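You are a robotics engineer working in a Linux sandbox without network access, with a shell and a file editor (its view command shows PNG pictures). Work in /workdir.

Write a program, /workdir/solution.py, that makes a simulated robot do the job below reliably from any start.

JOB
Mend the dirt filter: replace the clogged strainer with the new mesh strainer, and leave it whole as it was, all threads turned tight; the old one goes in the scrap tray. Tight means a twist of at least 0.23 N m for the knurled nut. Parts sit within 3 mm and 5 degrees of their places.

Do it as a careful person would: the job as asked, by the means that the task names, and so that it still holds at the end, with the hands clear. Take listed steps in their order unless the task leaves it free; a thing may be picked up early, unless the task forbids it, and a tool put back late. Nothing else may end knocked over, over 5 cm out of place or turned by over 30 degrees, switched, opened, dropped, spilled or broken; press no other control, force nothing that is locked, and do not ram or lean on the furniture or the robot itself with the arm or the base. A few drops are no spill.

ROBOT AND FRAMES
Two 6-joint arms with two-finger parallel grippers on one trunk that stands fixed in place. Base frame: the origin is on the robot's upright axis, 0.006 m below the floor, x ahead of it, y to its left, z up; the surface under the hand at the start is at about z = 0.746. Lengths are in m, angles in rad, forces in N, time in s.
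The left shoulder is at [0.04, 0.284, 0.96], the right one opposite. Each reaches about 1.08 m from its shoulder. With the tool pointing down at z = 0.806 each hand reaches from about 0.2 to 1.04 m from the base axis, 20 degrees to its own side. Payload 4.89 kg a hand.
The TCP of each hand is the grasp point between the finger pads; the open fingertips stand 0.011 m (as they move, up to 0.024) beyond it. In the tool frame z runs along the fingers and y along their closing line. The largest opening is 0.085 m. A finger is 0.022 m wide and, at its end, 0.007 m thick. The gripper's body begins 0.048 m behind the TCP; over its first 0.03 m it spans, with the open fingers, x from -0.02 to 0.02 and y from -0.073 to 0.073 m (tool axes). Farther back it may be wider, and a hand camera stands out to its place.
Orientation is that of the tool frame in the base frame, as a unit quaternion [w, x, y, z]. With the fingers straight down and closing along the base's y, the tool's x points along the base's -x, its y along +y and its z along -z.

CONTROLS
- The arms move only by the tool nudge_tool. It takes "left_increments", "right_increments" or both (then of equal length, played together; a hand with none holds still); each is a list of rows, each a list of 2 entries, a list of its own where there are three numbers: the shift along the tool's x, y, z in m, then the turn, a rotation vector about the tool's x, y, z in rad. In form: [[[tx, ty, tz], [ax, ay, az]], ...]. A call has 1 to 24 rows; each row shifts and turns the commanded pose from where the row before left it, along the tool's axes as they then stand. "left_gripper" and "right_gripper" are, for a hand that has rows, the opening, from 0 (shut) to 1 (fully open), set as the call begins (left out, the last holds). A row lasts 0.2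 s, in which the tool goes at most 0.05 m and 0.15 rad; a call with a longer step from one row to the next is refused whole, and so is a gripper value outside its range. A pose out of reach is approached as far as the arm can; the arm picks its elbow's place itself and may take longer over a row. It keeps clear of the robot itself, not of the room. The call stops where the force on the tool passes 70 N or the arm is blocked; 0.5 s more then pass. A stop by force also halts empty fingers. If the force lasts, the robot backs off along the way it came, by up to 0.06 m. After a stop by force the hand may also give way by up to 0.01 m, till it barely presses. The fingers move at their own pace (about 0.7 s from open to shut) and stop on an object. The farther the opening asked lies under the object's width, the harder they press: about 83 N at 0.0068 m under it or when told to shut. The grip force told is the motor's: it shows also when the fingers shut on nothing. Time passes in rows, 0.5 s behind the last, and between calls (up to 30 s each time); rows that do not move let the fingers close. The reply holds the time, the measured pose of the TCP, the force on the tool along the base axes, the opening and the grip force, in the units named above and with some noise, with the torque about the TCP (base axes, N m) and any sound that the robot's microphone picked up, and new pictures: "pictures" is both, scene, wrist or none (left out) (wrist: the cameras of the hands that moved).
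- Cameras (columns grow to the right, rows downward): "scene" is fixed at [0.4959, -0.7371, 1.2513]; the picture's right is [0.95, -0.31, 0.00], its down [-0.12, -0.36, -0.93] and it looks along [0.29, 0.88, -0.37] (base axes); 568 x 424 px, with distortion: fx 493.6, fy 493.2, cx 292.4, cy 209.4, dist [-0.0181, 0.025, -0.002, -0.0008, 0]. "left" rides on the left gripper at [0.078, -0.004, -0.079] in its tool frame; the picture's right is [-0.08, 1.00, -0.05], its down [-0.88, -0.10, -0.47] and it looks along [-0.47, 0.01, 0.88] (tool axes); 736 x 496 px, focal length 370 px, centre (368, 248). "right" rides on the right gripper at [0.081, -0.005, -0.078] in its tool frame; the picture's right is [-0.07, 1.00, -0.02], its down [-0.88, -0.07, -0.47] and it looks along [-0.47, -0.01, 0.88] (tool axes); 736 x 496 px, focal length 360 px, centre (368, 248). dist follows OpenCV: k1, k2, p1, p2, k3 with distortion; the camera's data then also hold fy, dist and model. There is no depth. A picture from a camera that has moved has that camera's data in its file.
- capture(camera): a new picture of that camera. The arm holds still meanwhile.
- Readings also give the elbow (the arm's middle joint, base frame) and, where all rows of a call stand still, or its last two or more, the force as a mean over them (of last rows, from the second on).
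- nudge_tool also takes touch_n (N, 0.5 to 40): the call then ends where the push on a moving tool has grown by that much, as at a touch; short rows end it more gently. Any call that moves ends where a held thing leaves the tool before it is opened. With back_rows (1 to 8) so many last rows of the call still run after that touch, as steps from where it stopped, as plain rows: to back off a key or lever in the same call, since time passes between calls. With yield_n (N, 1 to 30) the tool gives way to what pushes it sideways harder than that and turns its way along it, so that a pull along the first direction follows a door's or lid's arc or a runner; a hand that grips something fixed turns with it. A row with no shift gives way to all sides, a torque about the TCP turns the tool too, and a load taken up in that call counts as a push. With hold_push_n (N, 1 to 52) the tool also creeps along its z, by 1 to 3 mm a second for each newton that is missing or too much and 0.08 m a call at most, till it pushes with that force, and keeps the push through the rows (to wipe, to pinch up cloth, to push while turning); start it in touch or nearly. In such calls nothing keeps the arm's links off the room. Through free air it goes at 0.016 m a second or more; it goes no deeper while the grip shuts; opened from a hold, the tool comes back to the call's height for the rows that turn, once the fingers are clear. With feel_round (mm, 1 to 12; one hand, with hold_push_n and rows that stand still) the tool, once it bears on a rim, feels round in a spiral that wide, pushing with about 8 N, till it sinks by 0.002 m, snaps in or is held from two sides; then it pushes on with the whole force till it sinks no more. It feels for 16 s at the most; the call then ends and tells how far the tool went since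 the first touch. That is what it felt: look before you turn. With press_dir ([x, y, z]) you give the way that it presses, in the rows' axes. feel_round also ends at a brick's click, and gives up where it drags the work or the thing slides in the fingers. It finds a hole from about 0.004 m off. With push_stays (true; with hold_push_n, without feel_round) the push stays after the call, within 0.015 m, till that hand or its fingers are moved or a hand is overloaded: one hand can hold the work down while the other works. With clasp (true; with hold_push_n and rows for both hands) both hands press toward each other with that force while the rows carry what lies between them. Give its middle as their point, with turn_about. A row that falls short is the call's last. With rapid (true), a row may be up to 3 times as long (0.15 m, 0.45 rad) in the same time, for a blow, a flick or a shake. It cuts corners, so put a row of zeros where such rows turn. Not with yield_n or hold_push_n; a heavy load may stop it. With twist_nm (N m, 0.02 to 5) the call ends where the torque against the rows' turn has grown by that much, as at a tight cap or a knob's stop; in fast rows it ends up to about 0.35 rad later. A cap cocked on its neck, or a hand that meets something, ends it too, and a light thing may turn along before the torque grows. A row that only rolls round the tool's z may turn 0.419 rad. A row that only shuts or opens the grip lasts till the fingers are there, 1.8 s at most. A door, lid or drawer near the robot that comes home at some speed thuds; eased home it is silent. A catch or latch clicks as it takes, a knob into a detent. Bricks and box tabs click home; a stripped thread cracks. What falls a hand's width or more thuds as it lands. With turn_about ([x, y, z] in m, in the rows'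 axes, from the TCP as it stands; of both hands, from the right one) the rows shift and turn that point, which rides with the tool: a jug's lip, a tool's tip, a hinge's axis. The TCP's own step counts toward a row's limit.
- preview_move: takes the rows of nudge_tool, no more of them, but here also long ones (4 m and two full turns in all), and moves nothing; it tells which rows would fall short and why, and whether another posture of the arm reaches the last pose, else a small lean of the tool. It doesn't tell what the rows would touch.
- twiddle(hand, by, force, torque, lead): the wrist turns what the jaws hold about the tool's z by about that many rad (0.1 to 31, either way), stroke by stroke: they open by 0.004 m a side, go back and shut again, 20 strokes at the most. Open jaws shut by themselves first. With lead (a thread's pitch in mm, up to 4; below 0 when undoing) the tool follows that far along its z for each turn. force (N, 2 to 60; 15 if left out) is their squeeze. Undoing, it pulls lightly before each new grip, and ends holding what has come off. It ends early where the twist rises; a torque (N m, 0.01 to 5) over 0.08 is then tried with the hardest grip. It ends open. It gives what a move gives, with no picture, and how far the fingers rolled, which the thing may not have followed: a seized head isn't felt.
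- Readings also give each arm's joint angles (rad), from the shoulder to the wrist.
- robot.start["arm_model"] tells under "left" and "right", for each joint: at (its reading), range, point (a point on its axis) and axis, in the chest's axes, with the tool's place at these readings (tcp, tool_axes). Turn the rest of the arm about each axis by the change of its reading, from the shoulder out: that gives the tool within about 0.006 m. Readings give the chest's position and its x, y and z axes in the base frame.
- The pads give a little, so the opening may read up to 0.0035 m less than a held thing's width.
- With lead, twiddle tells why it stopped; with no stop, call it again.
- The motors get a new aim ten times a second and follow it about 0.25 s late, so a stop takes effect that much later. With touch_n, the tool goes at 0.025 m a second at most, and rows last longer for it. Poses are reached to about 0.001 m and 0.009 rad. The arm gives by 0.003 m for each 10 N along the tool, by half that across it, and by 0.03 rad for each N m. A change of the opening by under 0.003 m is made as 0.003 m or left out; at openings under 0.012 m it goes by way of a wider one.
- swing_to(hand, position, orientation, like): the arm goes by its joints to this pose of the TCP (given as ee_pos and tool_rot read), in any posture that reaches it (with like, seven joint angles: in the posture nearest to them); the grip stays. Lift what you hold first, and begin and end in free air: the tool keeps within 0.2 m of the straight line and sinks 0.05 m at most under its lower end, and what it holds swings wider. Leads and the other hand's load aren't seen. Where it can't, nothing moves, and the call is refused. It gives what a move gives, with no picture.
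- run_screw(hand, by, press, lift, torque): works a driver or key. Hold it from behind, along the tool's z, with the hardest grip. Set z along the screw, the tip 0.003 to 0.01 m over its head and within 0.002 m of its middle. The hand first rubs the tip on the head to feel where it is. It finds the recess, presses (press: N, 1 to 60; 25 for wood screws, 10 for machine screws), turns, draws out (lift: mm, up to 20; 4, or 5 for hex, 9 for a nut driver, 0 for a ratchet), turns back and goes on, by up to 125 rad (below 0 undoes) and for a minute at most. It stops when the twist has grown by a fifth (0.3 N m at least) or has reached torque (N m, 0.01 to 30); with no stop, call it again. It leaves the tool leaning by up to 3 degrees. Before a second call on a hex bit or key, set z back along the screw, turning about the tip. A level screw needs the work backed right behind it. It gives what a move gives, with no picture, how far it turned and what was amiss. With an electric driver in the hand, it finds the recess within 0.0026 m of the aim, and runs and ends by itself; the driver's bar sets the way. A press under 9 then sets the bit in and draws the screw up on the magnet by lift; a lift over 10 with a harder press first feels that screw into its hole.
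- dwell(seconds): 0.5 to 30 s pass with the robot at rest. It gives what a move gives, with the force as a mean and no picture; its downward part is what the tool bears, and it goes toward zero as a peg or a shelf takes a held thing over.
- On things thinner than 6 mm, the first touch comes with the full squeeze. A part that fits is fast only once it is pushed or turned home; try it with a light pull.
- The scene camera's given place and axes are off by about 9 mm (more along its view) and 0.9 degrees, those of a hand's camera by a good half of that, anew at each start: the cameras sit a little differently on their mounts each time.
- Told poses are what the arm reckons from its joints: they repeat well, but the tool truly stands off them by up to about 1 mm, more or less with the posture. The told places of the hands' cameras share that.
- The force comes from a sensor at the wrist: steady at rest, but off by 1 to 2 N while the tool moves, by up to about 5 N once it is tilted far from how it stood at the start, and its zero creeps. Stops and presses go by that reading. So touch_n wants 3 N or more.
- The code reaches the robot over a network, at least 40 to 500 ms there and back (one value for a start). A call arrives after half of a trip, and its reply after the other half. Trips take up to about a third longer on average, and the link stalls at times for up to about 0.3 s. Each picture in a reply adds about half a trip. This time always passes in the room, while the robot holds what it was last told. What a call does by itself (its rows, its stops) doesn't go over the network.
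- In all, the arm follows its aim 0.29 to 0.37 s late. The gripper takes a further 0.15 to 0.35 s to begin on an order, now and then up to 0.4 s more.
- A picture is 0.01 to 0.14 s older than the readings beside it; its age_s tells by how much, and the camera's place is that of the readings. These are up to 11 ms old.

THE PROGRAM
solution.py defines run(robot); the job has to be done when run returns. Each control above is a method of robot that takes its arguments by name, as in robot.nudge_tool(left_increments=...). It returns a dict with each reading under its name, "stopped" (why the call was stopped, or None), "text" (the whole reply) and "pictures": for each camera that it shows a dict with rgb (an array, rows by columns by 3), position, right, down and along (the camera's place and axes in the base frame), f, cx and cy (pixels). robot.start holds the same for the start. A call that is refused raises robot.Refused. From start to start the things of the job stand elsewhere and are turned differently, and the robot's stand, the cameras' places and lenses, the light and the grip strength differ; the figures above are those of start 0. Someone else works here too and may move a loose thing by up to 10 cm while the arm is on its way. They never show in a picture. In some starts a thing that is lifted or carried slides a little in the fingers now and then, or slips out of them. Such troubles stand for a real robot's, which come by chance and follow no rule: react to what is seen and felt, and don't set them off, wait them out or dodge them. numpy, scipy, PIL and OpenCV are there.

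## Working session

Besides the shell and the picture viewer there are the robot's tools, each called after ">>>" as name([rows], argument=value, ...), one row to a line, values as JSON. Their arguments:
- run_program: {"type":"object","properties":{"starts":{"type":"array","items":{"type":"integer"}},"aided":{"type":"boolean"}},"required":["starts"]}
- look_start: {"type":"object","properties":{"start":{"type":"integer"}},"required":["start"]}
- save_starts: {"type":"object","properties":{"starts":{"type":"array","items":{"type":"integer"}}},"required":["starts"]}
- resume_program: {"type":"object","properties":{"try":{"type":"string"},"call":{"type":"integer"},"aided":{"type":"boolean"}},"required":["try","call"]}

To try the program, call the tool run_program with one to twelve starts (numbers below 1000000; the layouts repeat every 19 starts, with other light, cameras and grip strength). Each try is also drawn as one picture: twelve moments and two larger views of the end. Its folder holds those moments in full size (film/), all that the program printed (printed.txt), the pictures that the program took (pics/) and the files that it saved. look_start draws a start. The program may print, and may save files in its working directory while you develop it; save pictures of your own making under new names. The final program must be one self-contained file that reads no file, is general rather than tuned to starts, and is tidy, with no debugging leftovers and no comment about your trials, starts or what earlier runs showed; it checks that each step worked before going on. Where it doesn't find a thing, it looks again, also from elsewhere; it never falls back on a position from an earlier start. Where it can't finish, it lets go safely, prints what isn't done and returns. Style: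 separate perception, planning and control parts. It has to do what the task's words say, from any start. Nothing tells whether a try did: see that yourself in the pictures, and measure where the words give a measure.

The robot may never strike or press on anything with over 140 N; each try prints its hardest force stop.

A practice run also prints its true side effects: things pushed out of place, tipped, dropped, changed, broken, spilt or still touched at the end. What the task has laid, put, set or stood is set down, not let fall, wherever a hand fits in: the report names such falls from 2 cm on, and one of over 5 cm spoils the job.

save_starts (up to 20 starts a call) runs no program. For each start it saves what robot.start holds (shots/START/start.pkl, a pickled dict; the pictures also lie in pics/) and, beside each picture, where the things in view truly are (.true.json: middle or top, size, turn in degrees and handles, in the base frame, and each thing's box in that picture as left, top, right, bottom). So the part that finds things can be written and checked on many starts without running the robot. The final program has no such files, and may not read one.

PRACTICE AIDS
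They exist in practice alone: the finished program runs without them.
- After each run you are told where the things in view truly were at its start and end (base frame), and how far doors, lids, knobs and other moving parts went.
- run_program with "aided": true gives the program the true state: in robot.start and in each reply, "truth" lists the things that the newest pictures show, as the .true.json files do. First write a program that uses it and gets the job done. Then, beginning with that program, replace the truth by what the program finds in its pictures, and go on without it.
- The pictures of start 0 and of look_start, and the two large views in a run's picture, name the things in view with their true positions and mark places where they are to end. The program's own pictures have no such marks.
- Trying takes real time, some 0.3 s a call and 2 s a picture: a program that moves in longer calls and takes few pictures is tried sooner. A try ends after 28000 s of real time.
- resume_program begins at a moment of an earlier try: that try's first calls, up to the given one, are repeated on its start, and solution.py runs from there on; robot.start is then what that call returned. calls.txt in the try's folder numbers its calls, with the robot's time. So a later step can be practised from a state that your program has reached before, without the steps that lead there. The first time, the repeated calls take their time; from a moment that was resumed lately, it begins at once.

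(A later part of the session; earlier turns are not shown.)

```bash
        """Three views from high up, which between them show the table all round a point."""
        across = level(self.planner.yaw + np.pi / 2)
        return [self.look_from(self.planner.outlook(point + side * across, 0.32, back=back))
                for side, back in ((0.13, 0.06), (0, 0.17), (-0.12, 0.0))]

    def look_closely(self, name, point):
        """Look for a part round a point, from near by and from three sides."""
        height = max(0.13, point[2] - self.world.floor + 0.06)
        views = [self.look_from(self.planner.outlook(point, height, yaw, 0.025)) for yaw in (2.1, -2.1, 0)]
        sighting = self.world.find(name, views, lambda points: level_distance(points, point) < 0.06)
        DBG("closer", sighting.form, sighting.place, sighting.sure, check=(name, sighting.place))
        return sighting

    def search_stations(self, near):
        """Where to look for a thing: twice near a point, then all over the table."""
        ring = [self.world.foot + 0.3 * level(self.planner.yaw + a) for a in np.radians([180, -120, -60, 0, 60, 120])]
        return [near, near] + sorted(ring, key=lambda point: np.linalg.norm(point - near))

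    def search(self, name, near, views=None):
        """Find a loose part whose place is not known."""
        world, best, tried = self.world, Sighting(), []

        def region(points):
            return self.planner.in_range(points) & np.all([level_distance(points, spot) > 0.03 for spot in tried], 0)

        world.lift(name)
        for station in self.search_stations(near):
            views = views or self.look_over(station)
            world.survey(views)
            rough, views = world.find(name, views, region), None
            DBG("search", rough.form, rough.place, rough.sure, check=(name, rough.place))
            if rough.sure > 0.2:
                tried.append(rough.place.middle)
                best = surest([best, self.look_closely(name, rough.place.middle)])
            if best.sure > FAIRLY_SURE:
                break
        if best.sure < AS_EXPECTED:
            raise Lost(f"the {name} is not to be found")
        world.note(name, best)
        if not world.knows("ring"):
            self.locate("ring", best.place.middle)

    def look_again(self, name):
        """See just how a loose part lies now."""
        near = self.world.loose[name].middle
        sighting = self.look_closely(name, near)
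        if sighting.sure > FAIRLY_SURE and sighting.form == self.world.forms(name)[0]:
            self.world.note(name, sighting)
        else:
            self.search(name, near)

    def locate(self, name, near):
        """Find a part that has got away, on the rod or off it."""
        if self.height_on_rod(name) is None:
            self.search(name, near)
        else:
            self.world.stack.append(name)
        if not self.world.knows("ring"):
            self.locate("ring", near)

    def height_on_rod(self, name, views=None):
        """How far above its seat the part is on the rod, or None if it is not there."""
        world = self.world
        over = at_height(world.foot, world.rod_top + 0.045)
        views = views or [self.look_from((over, pointing_down(self.planner.yaw + yaw))) for yaw in (-2.4, 0)]
        sighting = world.find_on_rod(name, views)
        DBG("on rod", sighting.form, (sighting.place.middle - world.seat(name, sighting.form).middle)[2] * 1000, sighting.sure, check=(name, sighting.place))
        if sighting.sure < (AS_EXPECTED if name in world.stack else FAIRLY_SURE):
            return None
        world.ring_on_bowl &= sighting.form != "bowl"
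        return sighting.place.middle[2] - world.seat(name).middle[2]

    def check_table(self):
        """Look over the table, and find again whatever is no longer where it was."""
        world = self.world
        view = self.look_from(self.planner.outlook(world.foot, 0.32, back=0.13))
        gone = world.gone(view)
        if gone: DBG("gone", gone)
        if "tray" in gone or not world.tray:
            self.find_tray()
        world.survey([view])
        for name in set(gone) & set(world.loose):
            self.search(name, world.loose[name].middle)

    def find_tray(self):
        world = self.world
        near, world.tray = world.tray.foot if world.tray else world.foot, None
        views = []
        for station in self.search_stations(near):
            views += self.look_over(station)
            world.survey(views)
            if world.tray:
                return
        raise Lost("the scrap tray is not to be found")


class Hands:
    """Picks parts up, carries them and sets them down."""

    def __init__(self, arm, eyes):
        self.arm, self.eyes, self.world, self.planner = arm, eyes, eyes.world, eyes.planner
        self.seen_hold = None

    def load_place(self):
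        return self.world.hold.from_tool(self.arm.pos, self.arm.rot)

    def feel_table(self):
        """Touch the table, for its exact height and so the filter's size."""
        world = self.world
        spot = next(self.planner.free_spots("bowl", world.foot), None)
        if spot is None:
            raise Lost("there is no free room on the table")
        self.eyes.go_over(spot, pointing_down(self.planner.yaw), 0.014)
        floor = self.arm.feel_height(spot[2])
        world.set_floor(floor, (self.eyes.nut_top - floor) / (SEAT["nut"] + 2 * SHAPES["nut"].half))
        DBG("table", floor, spot[2], world.scale, world.tray, world.leaflet)

    def feel_lift(self, name, guess=0.0):
        """Touch the top of a part on the rod. Gives its height above its seat."""
        top = self.world.seat(name).middle + (self.world.shape(name).half + guess) * UP
        self.eyes.go_over(top + 0.04 * UP, pointing_down(self.planner.yaw), 0.028 if "strainer" in name else 0.016)
        lift = guess + self.arm.feel_height(top[2]) - top[2]
        self.arm.to_height(self.arm.pos[2] + 0.01)
        DBG("felt", name, lift * 1000)
        return lift

    def note_hold(self, name, place, width, shifts):
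        """Check the width of what the fingers grip, and see how it sits in them."""
        arm, world, shape, view = self.arm, self.world, self.world.shape(name), self.eyes.view()
        if abs(arm.gap - width) > 0.0035 or arm.squeeze < 8:
            DBG("missed", name, arm.gap, arm.squeeze)
            world.lift(name)
            raise Trouble(f"the fingers missed the {name}")
        place = Place(place.middle, unit(place.axis - arm.rot[:, 1] * (place.axis @ arm.rot[:, 1])))
        fitted, share, _ = fit_place(shape, place, [view], shifts, reaches=(6, 3, 2))
        hold = (fitted if share > AS_EXPECTED else place).in_tool(arm.pos, arm.rot)
        world.held, world.hold = name, Place(hold.middle * [1, 0, 1], hold.axis)
        world.lift(name)
        self.seen_hold = find_in_hand(shape, view, hold)[0]
        DBG("hold", name, hold.middle * 1000, round(share, 2), "seen", (self.seen_hold.middle - hold.middle) * 1000, self.seen_hold.axis[0] - hold.axis[0], arm.gap, arm.squeeze, check=(name, self.load_place()))

    def check_hold(self):
        """See whether the held part has slid or turned in the fingers, and allow for it. Gives the view."""
        world, view = self.world, self.eyes.view()
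        if self.arm.squeeze < 3:
            raise Slipped(f"the {world.held} is no longer in the fingers")
        seen, share = find_in_hand(world.shape(world.held), view, self.seen_hold)
        shift, tilt = (seen.middle - self.seen_hold.middle) * [1, 0, 1], seen.axis - self.seen_hold.axis
        pixels = view.project(self.load_place().middle + np.outer([0, 1], view.rot @ shift))
        change = max(np.linalg.norm(pixels[1] - pixels[0]) / 1.5, np.linalg.norm(shift) / 0.002,
                     np.linalg.norm(tilt) / 0.02)
        if share > AS_EXPECTED and change > 1:
            world.hold, self.seen_hold = Place(world.hold.middle + shift, unit(world.hold.axis + tilt)), seen
        DBG("SLID" if self.seen_hold is seen else "in hand", world.held, shift * 1000, np.degrees(np.linalg.norm(tilt)), share, check=(world.held, self.load_place()))
        return self.eyes.past_load(view)

    def take_from_rod(self, name, rot, lift=0.0):
        """Grip a part that is on the rod, this far above its seat."""
        grasp = self.planner.grasp_at(name, Place(self.world.seat(name).middle + lift * UP, UP), rot)
        self.eyes.go_over(grasp.pos + 0.03 * UP, rot, grasp.gap)
        if self.arm.move(grasp.pos, rot, step=0.005, touch_n=6):
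            raise Trouble(f"the hand met something on its way to the {name}")
        self.close_on(name, grasp)

    def close_on(self, name, grasp):
        self.arm.move_exactly(grasp.pos, grasp.rot)
        self.arm.jaws(grasp.width - 0.005)
        self.note_hold(name, grasp.place, grasp.width, (X, Y))

    def rock(self):
        """Raise the held part a little and rock it, so that the part under it lets go."""
        arm = self.arm
        pos, rot, pivot = arm.aim + 0.005 * UP, arm.aim_rot, self.load_place().middle + 0.005 * UP
        for angle in (0, 0.04, -0.04, 0.05, -0.05, 0):
            tip = turn(rot[:, 0] * angle)
            arm.move(pivot + tip @ (pos - pivot), tip @ rot)

    def draw_off(self):
        """Lift the held part straight off the rod."""
        foot = self.load_place().middle[2] - self.world.shape(self.world.held).half
        self.arm.to_height(self.arm.pos[2] + max(self.world.rod_top + 0.007 - foot, 0), step=0.012)

    def draw_off_alone(self):
        """Lift the held part off the rod, and see that the one under it stays behind."""
        arm, world, start = self.arm, self.world, self.arm.aim[2]
        for _ in range(4):
            self.rock()
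            self.draw_off()
            lift = self.eyes.height_on_rod(world.stack[-1], [self.check_hold()])
            if lift is not None and lift < 0.015:
                return
            arm.to_height(start, step=0.005, touch_n=5)
        raise Trouble(f"the {world.stack[-1]} clings to the {world.held}")

    def pick_up(self, name, grasp):
        """Grip a loose part, watching on the way down that it is still there."""
        arm, world, shape = self.arm, self.world, self.world.shape(name)
        self.eyes.go_over(grasp.pos + 0.05 * UP, grasp.rot, grasp.gap)
        for above in (0.045, 0, 0):
            views = world.unhidden([self.eyes.view()], grasp.place.middle, name)
            place, sure = find_shifted(shape, views, grasp.place)
            DBG("approach", name, sure, check=(name, place))
            grasp = replace(grasp, pos=grasp.pos + place.middle - grasp.place.middle, place=place)
            if sure < AS_EXPECTED or arm.move(grasp.pos + above * UP, grasp.rot, step=0.005, touch_n=5):
                self.eyes.search(name, world.loose[name].middle)
                raise Trouble(f"the {name} was not as it had been seen")
            world.loose[name] = place
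        self.close_on(name, grasp)

    def let_go(self):
        self.arm.jaws(self.arm.gap + 0.006)
        self.arm.jaws(self.arm.gap + 0.01)
        self.world.held = None

    def set_down(self, choose_pose):
        """Carry the held part to the pose that a planner's method chooses, lower it till it rests and let go."""
        arm, world, name = self.arm, self.world, self.world.held
        for leeway in (0.006, 0.009, 0.014):
            pose = choose_pose(name, world.hold, arm.aim, arm.aim_rot)
            if pose is None:
                break
            goal = world.hold.from_tool(*pose)
            self.eyes.go_over(*pose)
            if not world.gone(self.check_hold()) or leeway > 0.01:
                pos, rot = carrying(world.hold, goal, pose[1])
                arm.move(at_height(pos, max(arm.aim[2], pos[2] + 0.008)), rot)
                if not arm.move(pos + 0.006 * UP, step=0.005, touch_n=4):
                    arm.to_height(world.floor, step=0.002, touch_n=4)
                DBG("set down", name, (arm.pos - pos) * 1000, goal)
                if arm.pos[2] < pos[2] + leeway:
                    world.loose[name] = Place(at_height(self.load_place().middle, goal.middle[2]), goal.axis)
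                    self.let_go()
                    arm.to_height(arm.aim[2] + 0.03, step=0.015)
                    return
            self.eyes.check_table()
        raise Trouble(f"there is no room to set the {name} down")

    def park(self):
        self.set_down(self.planner.parking_pose)

    def put_on_rod(self, lift=0.0, slack=0.0015, like=None):
        """Thread the held part on the rod and push it down to this far above its seat."""
        arm, world, name = self.arm, self.world, self.world.held
        home = world.seat(name).middle[2] + lift

        def pose(z):
            return carrying(world.hold, Place(at_height(world.foot, z), UP), arm.aim_rot if like is None else like)

        def sink():
            arm.to_height(pose(home - 0.006)[0][2], step=0.004, touch_n=7)
            DBG("push", name, round((self.load_place().middle[2] - home) * 1000, 1), (self.load_place().middle - world.foot)[:2] * 1000, arm.force)
            return self.load_place().middle[2] - home

        if level_distance(self.load_place().middle, world.foot) > 0.004:
            above = world.rod_top + world.shape(name).half + 0.008
            self.eyes.go_over(*pose(above))
            self.check_hold()
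            arm.move_exactly(*pose(above))
            self.check_hold()
            arm.move_exactly(*pose(above - 0.004))
        for force in (8, 8, 25, 45):
            if sink() < slack:
                return
            arm.feel_down(force if self.load_place().middle[2] < home + 0.006 else 8, 4)
            if sink() < slack:
                return
            arm.to_height(arm.aim[2] + 0.004)
            self.check_hold()
            arm.move_exactly(*pose(self.load_place().middle[2]))
        raise Trouble(f"the {name} does not go down the rod")


class Nut:
    """Turns the nut off the rod and on again. Heights are those above its seat."""

    def __init__(self, arm, hands):
        self.arm, self.hands, self.world = arm, hands, hands.world

    def place(self, lift):
        return Place(self.world.seat("nut").middle + lift * UP, UP)

    def rolled(self, roll):
        """The tool's axes over the nut with the wrist at this roll."""
        return self.arm.kin.posture(self.place(0).middle, -UP)[0] @ turn(UP * roll)

    def grip(self, lift, roll, squeeze):
        """Take a fresh grip with the wrist at this roll."""
        grasp = self.hands.planner.grasp_at("nut", self.place(max(lift, 0.0015)), self.rolled(roll), 0.012)
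        self.arm.jaws(grasp.gap)
        self.arm.roll_to(roll)
        self.arm.move_exactly(grasp.pos, grasp.rot)
        self.arm.jaws(grasp.width - squeeze)

    def is_fast(self):
        """Pull lightly to feel whether the thread holds the nut."""
        return self.arm.to_height(self.arm.pos[2] + 0.008, step=0.001, touch_n=7)

    def undo(self, lift):
        """Unscrew the nut, and end holding it."""
        arm, world = self.arm, self.world
        pitch, free = PITCH * world.scale, THREAD * world.scale
        for stroke in range(14):
            self.grip(lift, STROKE, 0.008 if stroke % 9 == 0 else 0.005)
            rise = np.clip(free - lift, 0, pitch * STROKE / np.pi)
            arm.screw(world.foot, -2 * STROKE, rise * np.pi / STROKE)
            lift += rise
            DBG("unscrew", lift, arm.force, arm.torque[2], arm.gap)
            if lift > free - pitch / 4:
                self.hands.note_hold("nut", self.place(lift), world.shape("nut").width, (UP,))
                if not self.is_fast():
                    return
                world.held = None
                world.stack.append("nut")
        raise Trouble("the nut does not come off")

    def start(self):
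        """Set the held nut on the rod and turn it till the thread holds it. Gives its height."""
        arm, world, hands = self.arm, self.world, self.hands
        hands.put_on_rod(THREAD * world.scale, 0.002, self.rolled(-STROKE))
        arm.to_height(arm.pos[2] - 0.0015)
        world.held = None
        world.stack.append("nut")
        arm.screw(world.foot, 2 * STROKE, PITCH * world.scale, twist_nm=0.3)
        lift = hands.load_place().middle[2] - self.place(0).middle[2]
        DBG("thread", lift, arm.roll_now(), arm.force)
        if not self.is_fast():
            world.held = world.stack.pop()
            raise Trouble("the nut's thread has not caught")
        return lift

    def run_down(self, lift):
        """Screw the nut down and tighten it. Gives the twist that it bore."""
        arm, world, twist = self.arm, self.world, 0.0
        for _ in range(12):
            self.grip(lift, -STROKE, 0.004)
            start, rate = arm.aim[2], 0.125 if lift > 0.003 else 0.07
            stopped = arm.screw(world.foot, 2 * STROKE, PITCH * world.scale, rate, twist_nm=0.2)
            lift += arm.aim[2] - start
            DBG("stroke", round(lift * 1000, 1), stopped, arm.roll_now(), arm.force, arm.torque[2])
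            if stopped or lift < -0.001:
                twist = self.tighten(lift)
                if twist > TIGHT_ENOUGH:
                    break
        self.hands.let_go()
        return twist

    def tighten(self, lift):
        """Turn by small steps with the hardest grip. Gives the greatest twist that the nut bore for a while."""
        twists, borne = [0.0, 0.0], 0.0
        self.grip(lift, 0.0, 0.011)
        while len(twists) < 40 and borne < TIGHT_AIM:
            self.arm.screw(self.world.foot, 0.03, 0.0)
            twists.append(self.arm.torque[2])
            borne = max(borne, np.mean(twists[-3:]))
        DBG("tighten", self.arm.squeeze, twists[2:])
        return borne


class Job:
    """The steps of the repair, each tried again if it goes wrong."""

    def __init__(self, robot):
        self.robot, self.arm = robot, Arm(robot, "right")
        self.eyes = self.hands = self.nut = self.world = self.planner = None

    def steps(self):
        yield "find the filter, the new strainer and the tray", None, self.look_about
        yield "take the nut off", "nut", self.take_off
        yield "measure the filter's height", "bowl", self.measure
        for name in ("bowl", "ring", "insert"):
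            yield f"take the {name} off", name, self.take_off
        yield "put the clogged strainer in the scrap tray", "old strainer", self.scrap
        for name in ("new strainer", "insert", "bowl", "ring"):
            yield f"fit the {name}", name, self.fit
        yield "screw the nut on tight", "nut", self.screw_on

    def look_about(self, _):
        self.eyes = Eyes(self.robot, self.arm, Arm(self.robot, "left"))
        self.hands, self.world, self.planner = Hands(self.arm, self.eyes), self.eyes.world, self.eyes.planner
        self.nut = Nut(self.arm, self.hands)
        self.hands.feel_table()

    def persist(self, name, step):
        for _ in range(TRIES if name else 1):
            try:
                if name:
                    self.recover(name)
                return step(name)
            except Lost:
                raise
            except Trouble as trouble:
                print(f"Trouble: {trouble}.")
                DBG("TROUBLE", trouble)
        raise Lost("it went wrong too often")

    def recover(self, name):
        """See to it that the hand is empty and the part's place is known."""
        arm, hands, world = self.arm, self.hands, self.world
        if world.held:
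            self.robot.dwell(seconds=2)
            arm.rest()
        if world.held and arm.squeeze > 3:
            if level_distance(hands.load_place().middle, world.foot) < 0.015:
                hands.draw_off()
            hands.park()
            self.eyes.look_again(name)
        elif arm.squeeze > 3:
            hands.let_go()
        world.held = None
        if not world.knows(name):
            self.eyes.locate(name, arm.pos)

    def height_on_rod(self, name):
        lift = self.eyes.height_on_rod(name)
        if lift is None:
            self.world.lift(name)
            raise Trouble(f"the {name} is not to be seen on the rod")
        return lift if lift > 0.0025 else 0.0

    def measure(self, name):
        """Take the filter's size from its top without the nut, which may have sat short of tight."""
        self.world.scale += self.hands.feel_lift(name) / SEAT["nut"]

    def take_off(self, name):
        world, hands = self.world, self.hands
        if name in world.stack:
            self.eyes.check_table()
            lift = self.height_on_rod(name)
            if name == "nut":
                self.nut.undo(hands.feel_lift(name, lift))
            else:
                hands.take_from_rod(name, pointing_down(self.planner.yaw), lift)
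            if name == "insert":
                hands.draw_off_alone()
            else:
                hands.draw_off()
            hands.park()
        if name in world.loose:
            self.stand_up(name)

    def stand_up(self, name):
        """See to it that a loose part stands upright where the hand can take it from straight above."""
        world, planner = self.world, self.planner
        for _ in range(6):
            if world.stands(name) and planner.grasps(name, world.loose[name]):
                return
            grasps = (grasp for grasp, _ in planner.righting_grasps(name, world.loose[name]))
            grasp = next((g for g in grasps if planner.parking_pose(name, g.hold, g.pos, g.rot)), None)
            if grasp is None:
                raise Lost(f"the fingers cannot get at the {name}")
            self.hands.pick_up(name, grasp)
            self.hands.park()
            self.eyes.look_again(name)
        raise Trouble(f"the {name} does not stay upright")

    def fetch(self, name):
        self.eyes.check_table()
        self.stand_up(name)
        self.hands.pick_up(name, self.planner.grasps(name, self.world.loose[name])[0])

    def scrap(self, name):
        world, planner, hands = self.world, self.planner, self.hands

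        def first_for_tray(grasps):
            return next((g for g in grasps if planner.tray_pose(name, g.hold, g.pos, g.rot)), None)

        self.eyes.check_table()
        if name in world.stack:
            grasps = [planner.grasp_at(name, world.seat(name), pointing_down(planner.yaw, lean))
                      for lean in (0, 0.15, 0.3, 0.45)]
            hands.take_from_rod(name, (first_for_tray(grasps) or grasps[0]).rot, self.height_on_rod(name))
            hands.draw_off()
        elif world.in_tray(name):
            return
        else:
            if not first_for_tray(planner.grasps(name, world.loose[name], planner.LEANS)):
                self.stand_up(name)
            grasp = first_for_tray(planner.grasps(name, world.loose[name], planner.LEANS))
            if grasp is None:
                raise Lost("the tray is out of reach")
            hands.pick_up(name, grasp)
        hands.set_down(planner.tray_pose)
        self.eyes.look_again(name)
        self.eyes.find_tray()
        if not world.in_tray(name):
            raise Trouble(f"the {name} is not in the tray")

    def fit(self, name):
        world, hands = self.world, self.hands
        if name == "ring" and world.ring_on_bowl:
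            return
        if name in world.stack:
            hands.take_from_rod(name, pointing_down(self.planner.yaw), self.height_on_rod(name))
        else:
            self.fetch(name)
        hands.put_on_rod()
        self.arm.to_height(self.arm.pos[2] - 0.008, step=0.001, touch_n=15)
        hands.let_go()
        world.stack.append(name)
        if hands.feel_lift(name, self.height_on_rod(name)) > 0.0015:
            raise Trouble(f"the {name} is not down on its seat")

    def screw_on(self, name):
        if name in self.world.stack:
            lift = self.hands.feel_lift(name, self.height_on_rod(name))
        else:
            self.fetch(name)
            lift = self.nut.start()
        twist = self.nut.run_down(lift)
        lift = self.hands.feel_lift(name, self.height_on_rod(name))
        if lift > 0.0015:
            self.nut.undo(lift)
            raise Trouble("the nut did not get down to its seat")
        if twist < TIGHT_ENOUGH:
            raise Trouble("the nut did not come tight")
        print(f"The nut is on its seat and bore {twist:.2f} N m.")

    def withdraw(self):
        """Set down what is still held, open the hand and take it out of the way."""
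        arm, world = self.arm, self.world
        if world and world.held and arm.squeeze > 3:
            arm.to_height(world.floor, step=0.005, touch_n=5)
        arm.jaws(arm.gap + 0.015)
        if world:
            world.held = None
            self.eyes.go_over(*self.planner.outlook(world.foot, 0.34, back=0.2))
        else:
            arm.to_height(arm.aim[2] + 0.05)


def run(robot):
    job = Job(robot)
    steps = list(job.steps())
    try:
        while steps:
            job.persist(*steps[0][1:])
            steps.pop(0)
        print("The filter is mended.")
    except (Trouble, robot.Refused) as trouble:
        print(f"Stopped: {trouble}. Not done: {'; '.join(step[0] for step in steps)}.")
    try:
        job.withdraw()
    except (Trouble, robot.Refused) as trouble:
        print(f"The hand could not be withdrawn: {trouble}.")
EOF
python3 - <<'EOF'
from ed import *
sub('p1_model.py','''def pointing_down''','''def level_distance(points, point):
    return np.linalg.norm((points - point)[..., :2], axis=-1)


def pointing_down''')
sub('p2b_scene.py','''    def load(self):''','''    def in_tray(self, name):
        """Whether a loose part is down in the tray, within its rim."""
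        hull = hull_points(self.shape(name), self.loose[name])
        return self.tray.away(hull).max() < 0.003 and hull[:, 2].min() < self.floor + TRAY_RIM / 2

    def load(self):''')
sub('p2b_scene.py','for block in self.blocks()], 0)\n            self.tray','for block in self.blocks("old strainer")], 0)\n            self.tray')
sub('p3_plan.py','+ under + 0.007 + 1.2','+ under + 0.012 + 1.2')
sub('p3_plan.py','0.004 if laden else 0.1)','0.0 if laden else 0.1)')
EOF
sed -i "s/^if a\[0\]/&/" debug.py; ./build.sh dev; python3 -m pyflakes ../solution.py 2>&1 | head
```

```text
2036 ../solution.py
python3.13: No module named pyflakesbash: git: command not found
bash: git: command not found
```

>>> run_program(starts=[23,24,26,29,30,31,37], aided=true)

```text
start 23: the program ran to its end; ended at 1024 s after 527 calls; force stops 0; side effects: none; picture: runs/035_start23/film.png
truly, at the start (base frame, m): mesh strainer middle [0.852, -0.033, 0.765], turned 121.0 degrees; filter bowl middle [0.68, -0.053, 0.82], turned -98.0 degrees; magnet ring middle [0.68, -0.053, 0.869], turned -98.0 degrees; knurled nut middle [0.68, -0.053, 0.884], turned 82.0 degrees; scrap tray top [0.693, 0.174, 0.74], turned -103.0 degrees
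truly, at the end (base frame, m): mesh strainer middle [0.68, -0.053, 0.809], turned 122.0 degrees; filter bowl middle [0.679, -0.053, 0.82], turned -98.0 degrees; magnet ring middle [0.679, -0.053, 0.869], turned -98.0 degrees; knurled nut middle [0.68, -0.053, 0.884], turned 105.0 degrees; clogged strainer middle [0.694, 0.175, 0.769], turned -98.0 degrees; scrap tray top [0.693, 0.174, 0.74], turned -103.0 degrees
The nut is on its seat and bore 0.60 N m.
The filter is mended.

start 24: the program ran to its end; ended at 1005 s after 540 calls; force stops 0; side effects: none; picture: runs/035_start24/film.png
truly, at the start (base frame, m): mesh strainer middle [0.616, -0.297, 0.773], turned -167.0 degrees; filter bowl middle [0.637, -0.157, 0.831], turned -96.0 degrees; magnet ring middle [0.637, -0.157, 0.881], turned -96.0 degrees; knurled nut middle [0.637, -0.157, 0.898], turned 5.0 degrees; scrap tray top [0.638, 0.074, 0.747], turned -98.0 degrees; scrap tray middle [0.638, 0.074, 0.757], turned -98.0 degrees
truly, at the end (base frame, m): mesh strainer middle [0.638, -0.156, 0.818], turned -167.0 degrees; filter bowl middle [0.638, -0.157, 0.831], turned -96.0 degrees; magnet ring middle [0.638, -0.157, 0.881], turned -96.0 degrees; knurled nut middle [0.637, -0.157, 0.896], turned 147.0 degrees; clogged strainer middle [0.641, 0.081, 0.777], turned -96.0 degrees; scrap tray top [0.638, 0.074, 0.747], turned -98.0 degrees
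The nut is on its seat and bore 0.67 N m.
The filter is mended.

start 26: the program ran to its end; ended at 902 s after 486 calls; force stops 0; side effects: none; picture: runs/035_start26/film.png
truly, at the start (base frame, m): mesh strainer middle [0.775, -0.184, 0.776], turned -116.0 degrees; filter bowl middle [0.694, -0.087, 0.833], turned -100.0 degrees; magnet ring middle [0.694, -0.087, 0.883], turned -100.0 degrees; knurled nut middle [0.694, -0.087, 0.899], turned -100.0 degrees; scrap tray top [0.71, 0.13, 0.748], turned -83.0 degrees
truly, at the end (base frame, m): mesh strainer middle [0.694, -0.087, 0.821], turned -116.0 degrees; filter bowl middle [0.695, -0.087, 0.833], turned -100.0 degrees; magnet ring middle [0.695, -0.087, 0.883], turned -100.0 degrees; knurled nut middle [0.694, -0.087, 0.899], turned 83.0 degrees; clogged strainer middle [0.71, 0.129, 0.779], turned -99.0 degrees; scrap tray top [0.71, 0.13, 0.748], turned -83.0 degrees
The nut is on its seat and bore 0.66 N m.
The filter is mended.

start 29: the program ran to its end; ended at 1036 s after 509 calls; force stops 0; side effects: none; picture: runs/035_start29/film.png
truly, at the start (base frame, m): mesh strainer middle [0.736, 0.036, 0.767], turned 104.0 degrees; filter bowl middle [0.636, -0.005, 0.826], turned -87.0 degrees; magnet ring middle [0.636, -0.005, 0.878], turned -87.0 degrees; knurled nut middle [0.636, -0.005, 0.895], turned 132.0 degrees; scrap tray top [0.597, 0.233, 0.739], turned -75.0 degrees; scrap tray middle [0.597, 0.233, 0.75], turned -75.0 degrees
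truly, at the end (base frame, m): mesh strainer middle [0.636, -0.004, 0.813], turned 103.0 degrees; filter bowl middle [0.636, -0.005, 0.826], turned -87.0 degrees; magnet ring middle [0.636, -0.005, 0.878], turned -87.0 degrees; knurled nut middle [0.636, -0.005, 0.894], turned 31.0 degrees; clogged strainer middle [0.599, 0.229, 0.771], turned -83.0 degrees; scrap tray top [0.597, 0.233, 0.739], turned -75.0 degrees
The nut is on its seat and bore 0.65 N m.
The filter is mended.

start 30: the program ran to its end; ended at 1481 s after 664 calls; force stops 0; side effects: none; picture: runs/035_start30/film.png
truly, at the start (base frame, m): mesh strainer middle [0.871, -0.183, 0.765], turned 109.0 degrees; filter bowl middle [0.853, -0.085, 0.821], turned -81.0 degrees; magnet ring middle [0.853, -0.085, 0.87], turned -81.0 degrees; knurled nut middle [0.853, -0.085, 0.885], turned -81.0 degrees; scrap tray top [0.82, 0.161, 0.738], turned -101.0 degrees
truly, at the end (base frame, m): mesh strainer middle [0.853, -0.084, 0.809], turned 108.0 degrees; filter bowl middle [0.853, -0.085, 0.821], turned -86.0 degrees; magnet ring middle [0.853, -0.085, 0.87], turned -85.0 degrees; knurled nut middle [0.853, -0.085, 0.885], turned -46.0 degrees; clogged strainer middle [0.824, 0.161, 0.768], turned -81.0 degrees; scrap tray top [0.82, 0.161, 0.738], turned -101.0 degrees
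Trouble: the part slipped out of the fingers.
Trouble: the part slipped out of the fingers.
The nut is on its seat and bore 0.62 N m.
The filter is mended.

start 31: the program ran to its end; ended at 979 s after 498 calls; force stops 0; side effects: none; picture: runs/035_start31/film.png
truly, at the start (base frame, m): mesh strainer middle [0.605, -0.018, 0.77], turned 11.0 degrees; filter bowl middle [0.539, -0.054, 0.825], turned -92.0 degrees; magnet ring middle [0.539, -0.054, 0.873], turned -92.0 degrees; knurled nut middle [0.539, -0.054, 0.889], turned -31.0 degrees; scrap tray top [0.533, 0.192, 0.744], turned -84.0 degrees; scrap tray middle [0.533, 0.192, 0.755], turned -84.0 degrees; leaflet middle [0.86, -0.013, 0.88], turned -103.0 degrees
truly, at the end (base frame, m): mesh strainer middle [0.539, -0.054, 0.813], turned 11.0 degrees; filter bowl middle [0.538, -0.055, 0.825], turned -92.0 degrees; magnet ring middle [0.539, -0.054, 0.873], turned -93.0 degrees; knurled nut middle [0.539, -0.054, 0.888], turned 167.0 degrees; clogged strainer middle [0.534, 0.188, 0.774], turned -92.0 degrees; scrap tray top [0.534, 0.192, 0.744], turned -84.0 degrees
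The nut is on its seat and bore 0.65 N m.
The filter is mended.

start 37: the program ran to its end; ended at 953 s after 539 calls; force stops 0; side effects: none; picture: runs/035_start37/film.png
truly, at the start (base frame, m): mesh strainer middle [0.9, -0.186, 0.774], turned 71.0 degrees; filter bowl middle [0.842, -0.059, 0.833], turned -100.0 degrees; magnet ring middle [0.842, -0.059, 0.884], turned -100.0 degrees; knurled nut middle [0.842, -0.059, 0.9], turned 151.0 degrees; scrap tray top [0.863, 0.177, 0.746], turned -109.0 degrees
truly, at the end (base frame, m): mesh strainer middle [0.842, -0.059, 0.82], turned 66.0 degrees; filter bowl middle [0.842, -0.059, 0.833], turned -100.0 degrees; magnet ring middle [0.842, -0.059, 0.884], turned -100.0 degrees; knurled nut middle [0.842, -0.059, 0.899], turned 88.0 degrees; clogged strainer middle [0.865, 0.176, 0.778], turned -84.0 degrees; scrap tray top [0.863, 0.177, 0.746], turned -109.0 degrees
The nut is on its seat and bore 0.54 N m.
The filter is mended.
```

```bash
cd /workdir/dev && ls -la && cat build.sh && wc -l p*.py kin.py debug.py && ls ../runs | tail -12
```

```text
total 192
drwxr-xr-x 2 agent agent  4096 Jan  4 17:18 .
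drwxr-xr-x 8 agent agent  4096 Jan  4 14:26 ..
-rw-r--r-- 1 agent agent  3253 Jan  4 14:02 base.py
-rwxr-xr-x 1 agent agent   338 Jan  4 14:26 build.sh
-rw-r--r-- 1 agent agent  1261 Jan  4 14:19 collect.py
-rw-r--r-- 1 agent agent  4854 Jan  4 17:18 debug.py
-rwxr-xr-x 1 agent agent   205 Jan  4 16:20 dg.sh
-rw-r--r-- 1 agent agent   405 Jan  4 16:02 ed.py
-rw-r--r-- 1 agent agent  3248 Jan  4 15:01 kin.py
-rwxr-xr-x 1 agent agent   209 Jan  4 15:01 lg.sh
-rw-r--r-- 1 agent agent  1906 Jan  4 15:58 lib.py
-rw-r--r-- 1 agent agent   912 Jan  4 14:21 load.py
-rw-r--r-- 1 agent agent  6380 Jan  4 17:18 p1_model.py
-rw-r--r-- 1 agent agent 18607 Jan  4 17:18 p2a_view.py
-rw-r--r-- 1 agent agent 19298 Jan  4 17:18 p2b_scene.py
-rw-r--r-- 1 agent agent 12413 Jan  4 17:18 p3_plan.py
-rw-r--r-- 1 agent agent  6118 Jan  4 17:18 p4_control.py
-rw-r--r-- 1 agent agent 29314 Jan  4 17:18 p5_job.py
-rw-r--r-- 1 agent agent   641 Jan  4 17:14 st.py
-rw-r--r-- 1 agent agent   795 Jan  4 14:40 t1.py
-rw-r--r-- 1 agent agent  1673 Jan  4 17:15 t2.py
-rw-r--r-- 1 agent agent  1048 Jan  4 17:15 t3.py
-rw-r--r-- 1 agent agent   249 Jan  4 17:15 t4.py
-rw-r--r-- 1 agent agent  1177 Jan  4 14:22 t_cal.py
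-rw-r--r-- 1 agent agent  1754 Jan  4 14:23 t_scene.py
-rw-r--r-- 1 agent agent   546 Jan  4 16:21 x_e.py
-rw-r--r-- 1 agent agent   353 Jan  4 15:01 x_show.py
#!/bin/bash
# build.sh dev|final [extra]
cd /workdir/dev
cat p1_model.py p2a_view.py p2b_scene.py kin.py p3_plan.py p4_control.py p5_job.py > /tmp/all.py
if [ "$1" = final ]; then grep -v 'DBG(' /tmp/all.py > ../solution.py; else cat /tmp/all.py $2 debug.py > ../solution.py; fi
python3 -m py_compile ../solution.py; wc -l ../solution.py
   187 p1_model.py
   374 p2a_view.py
   378 p2b_scene.py
   216 p3_plan.py
   134 p4_control.py
   626 p5_job.py
    70 kin.py
    51 debug.py
  2036 total
034_start29
034_start30
034_start31
034_start34
034_start37
035_start23
035_start24
035_start26
035_start29
035_start30
035_start31
035_start37
```

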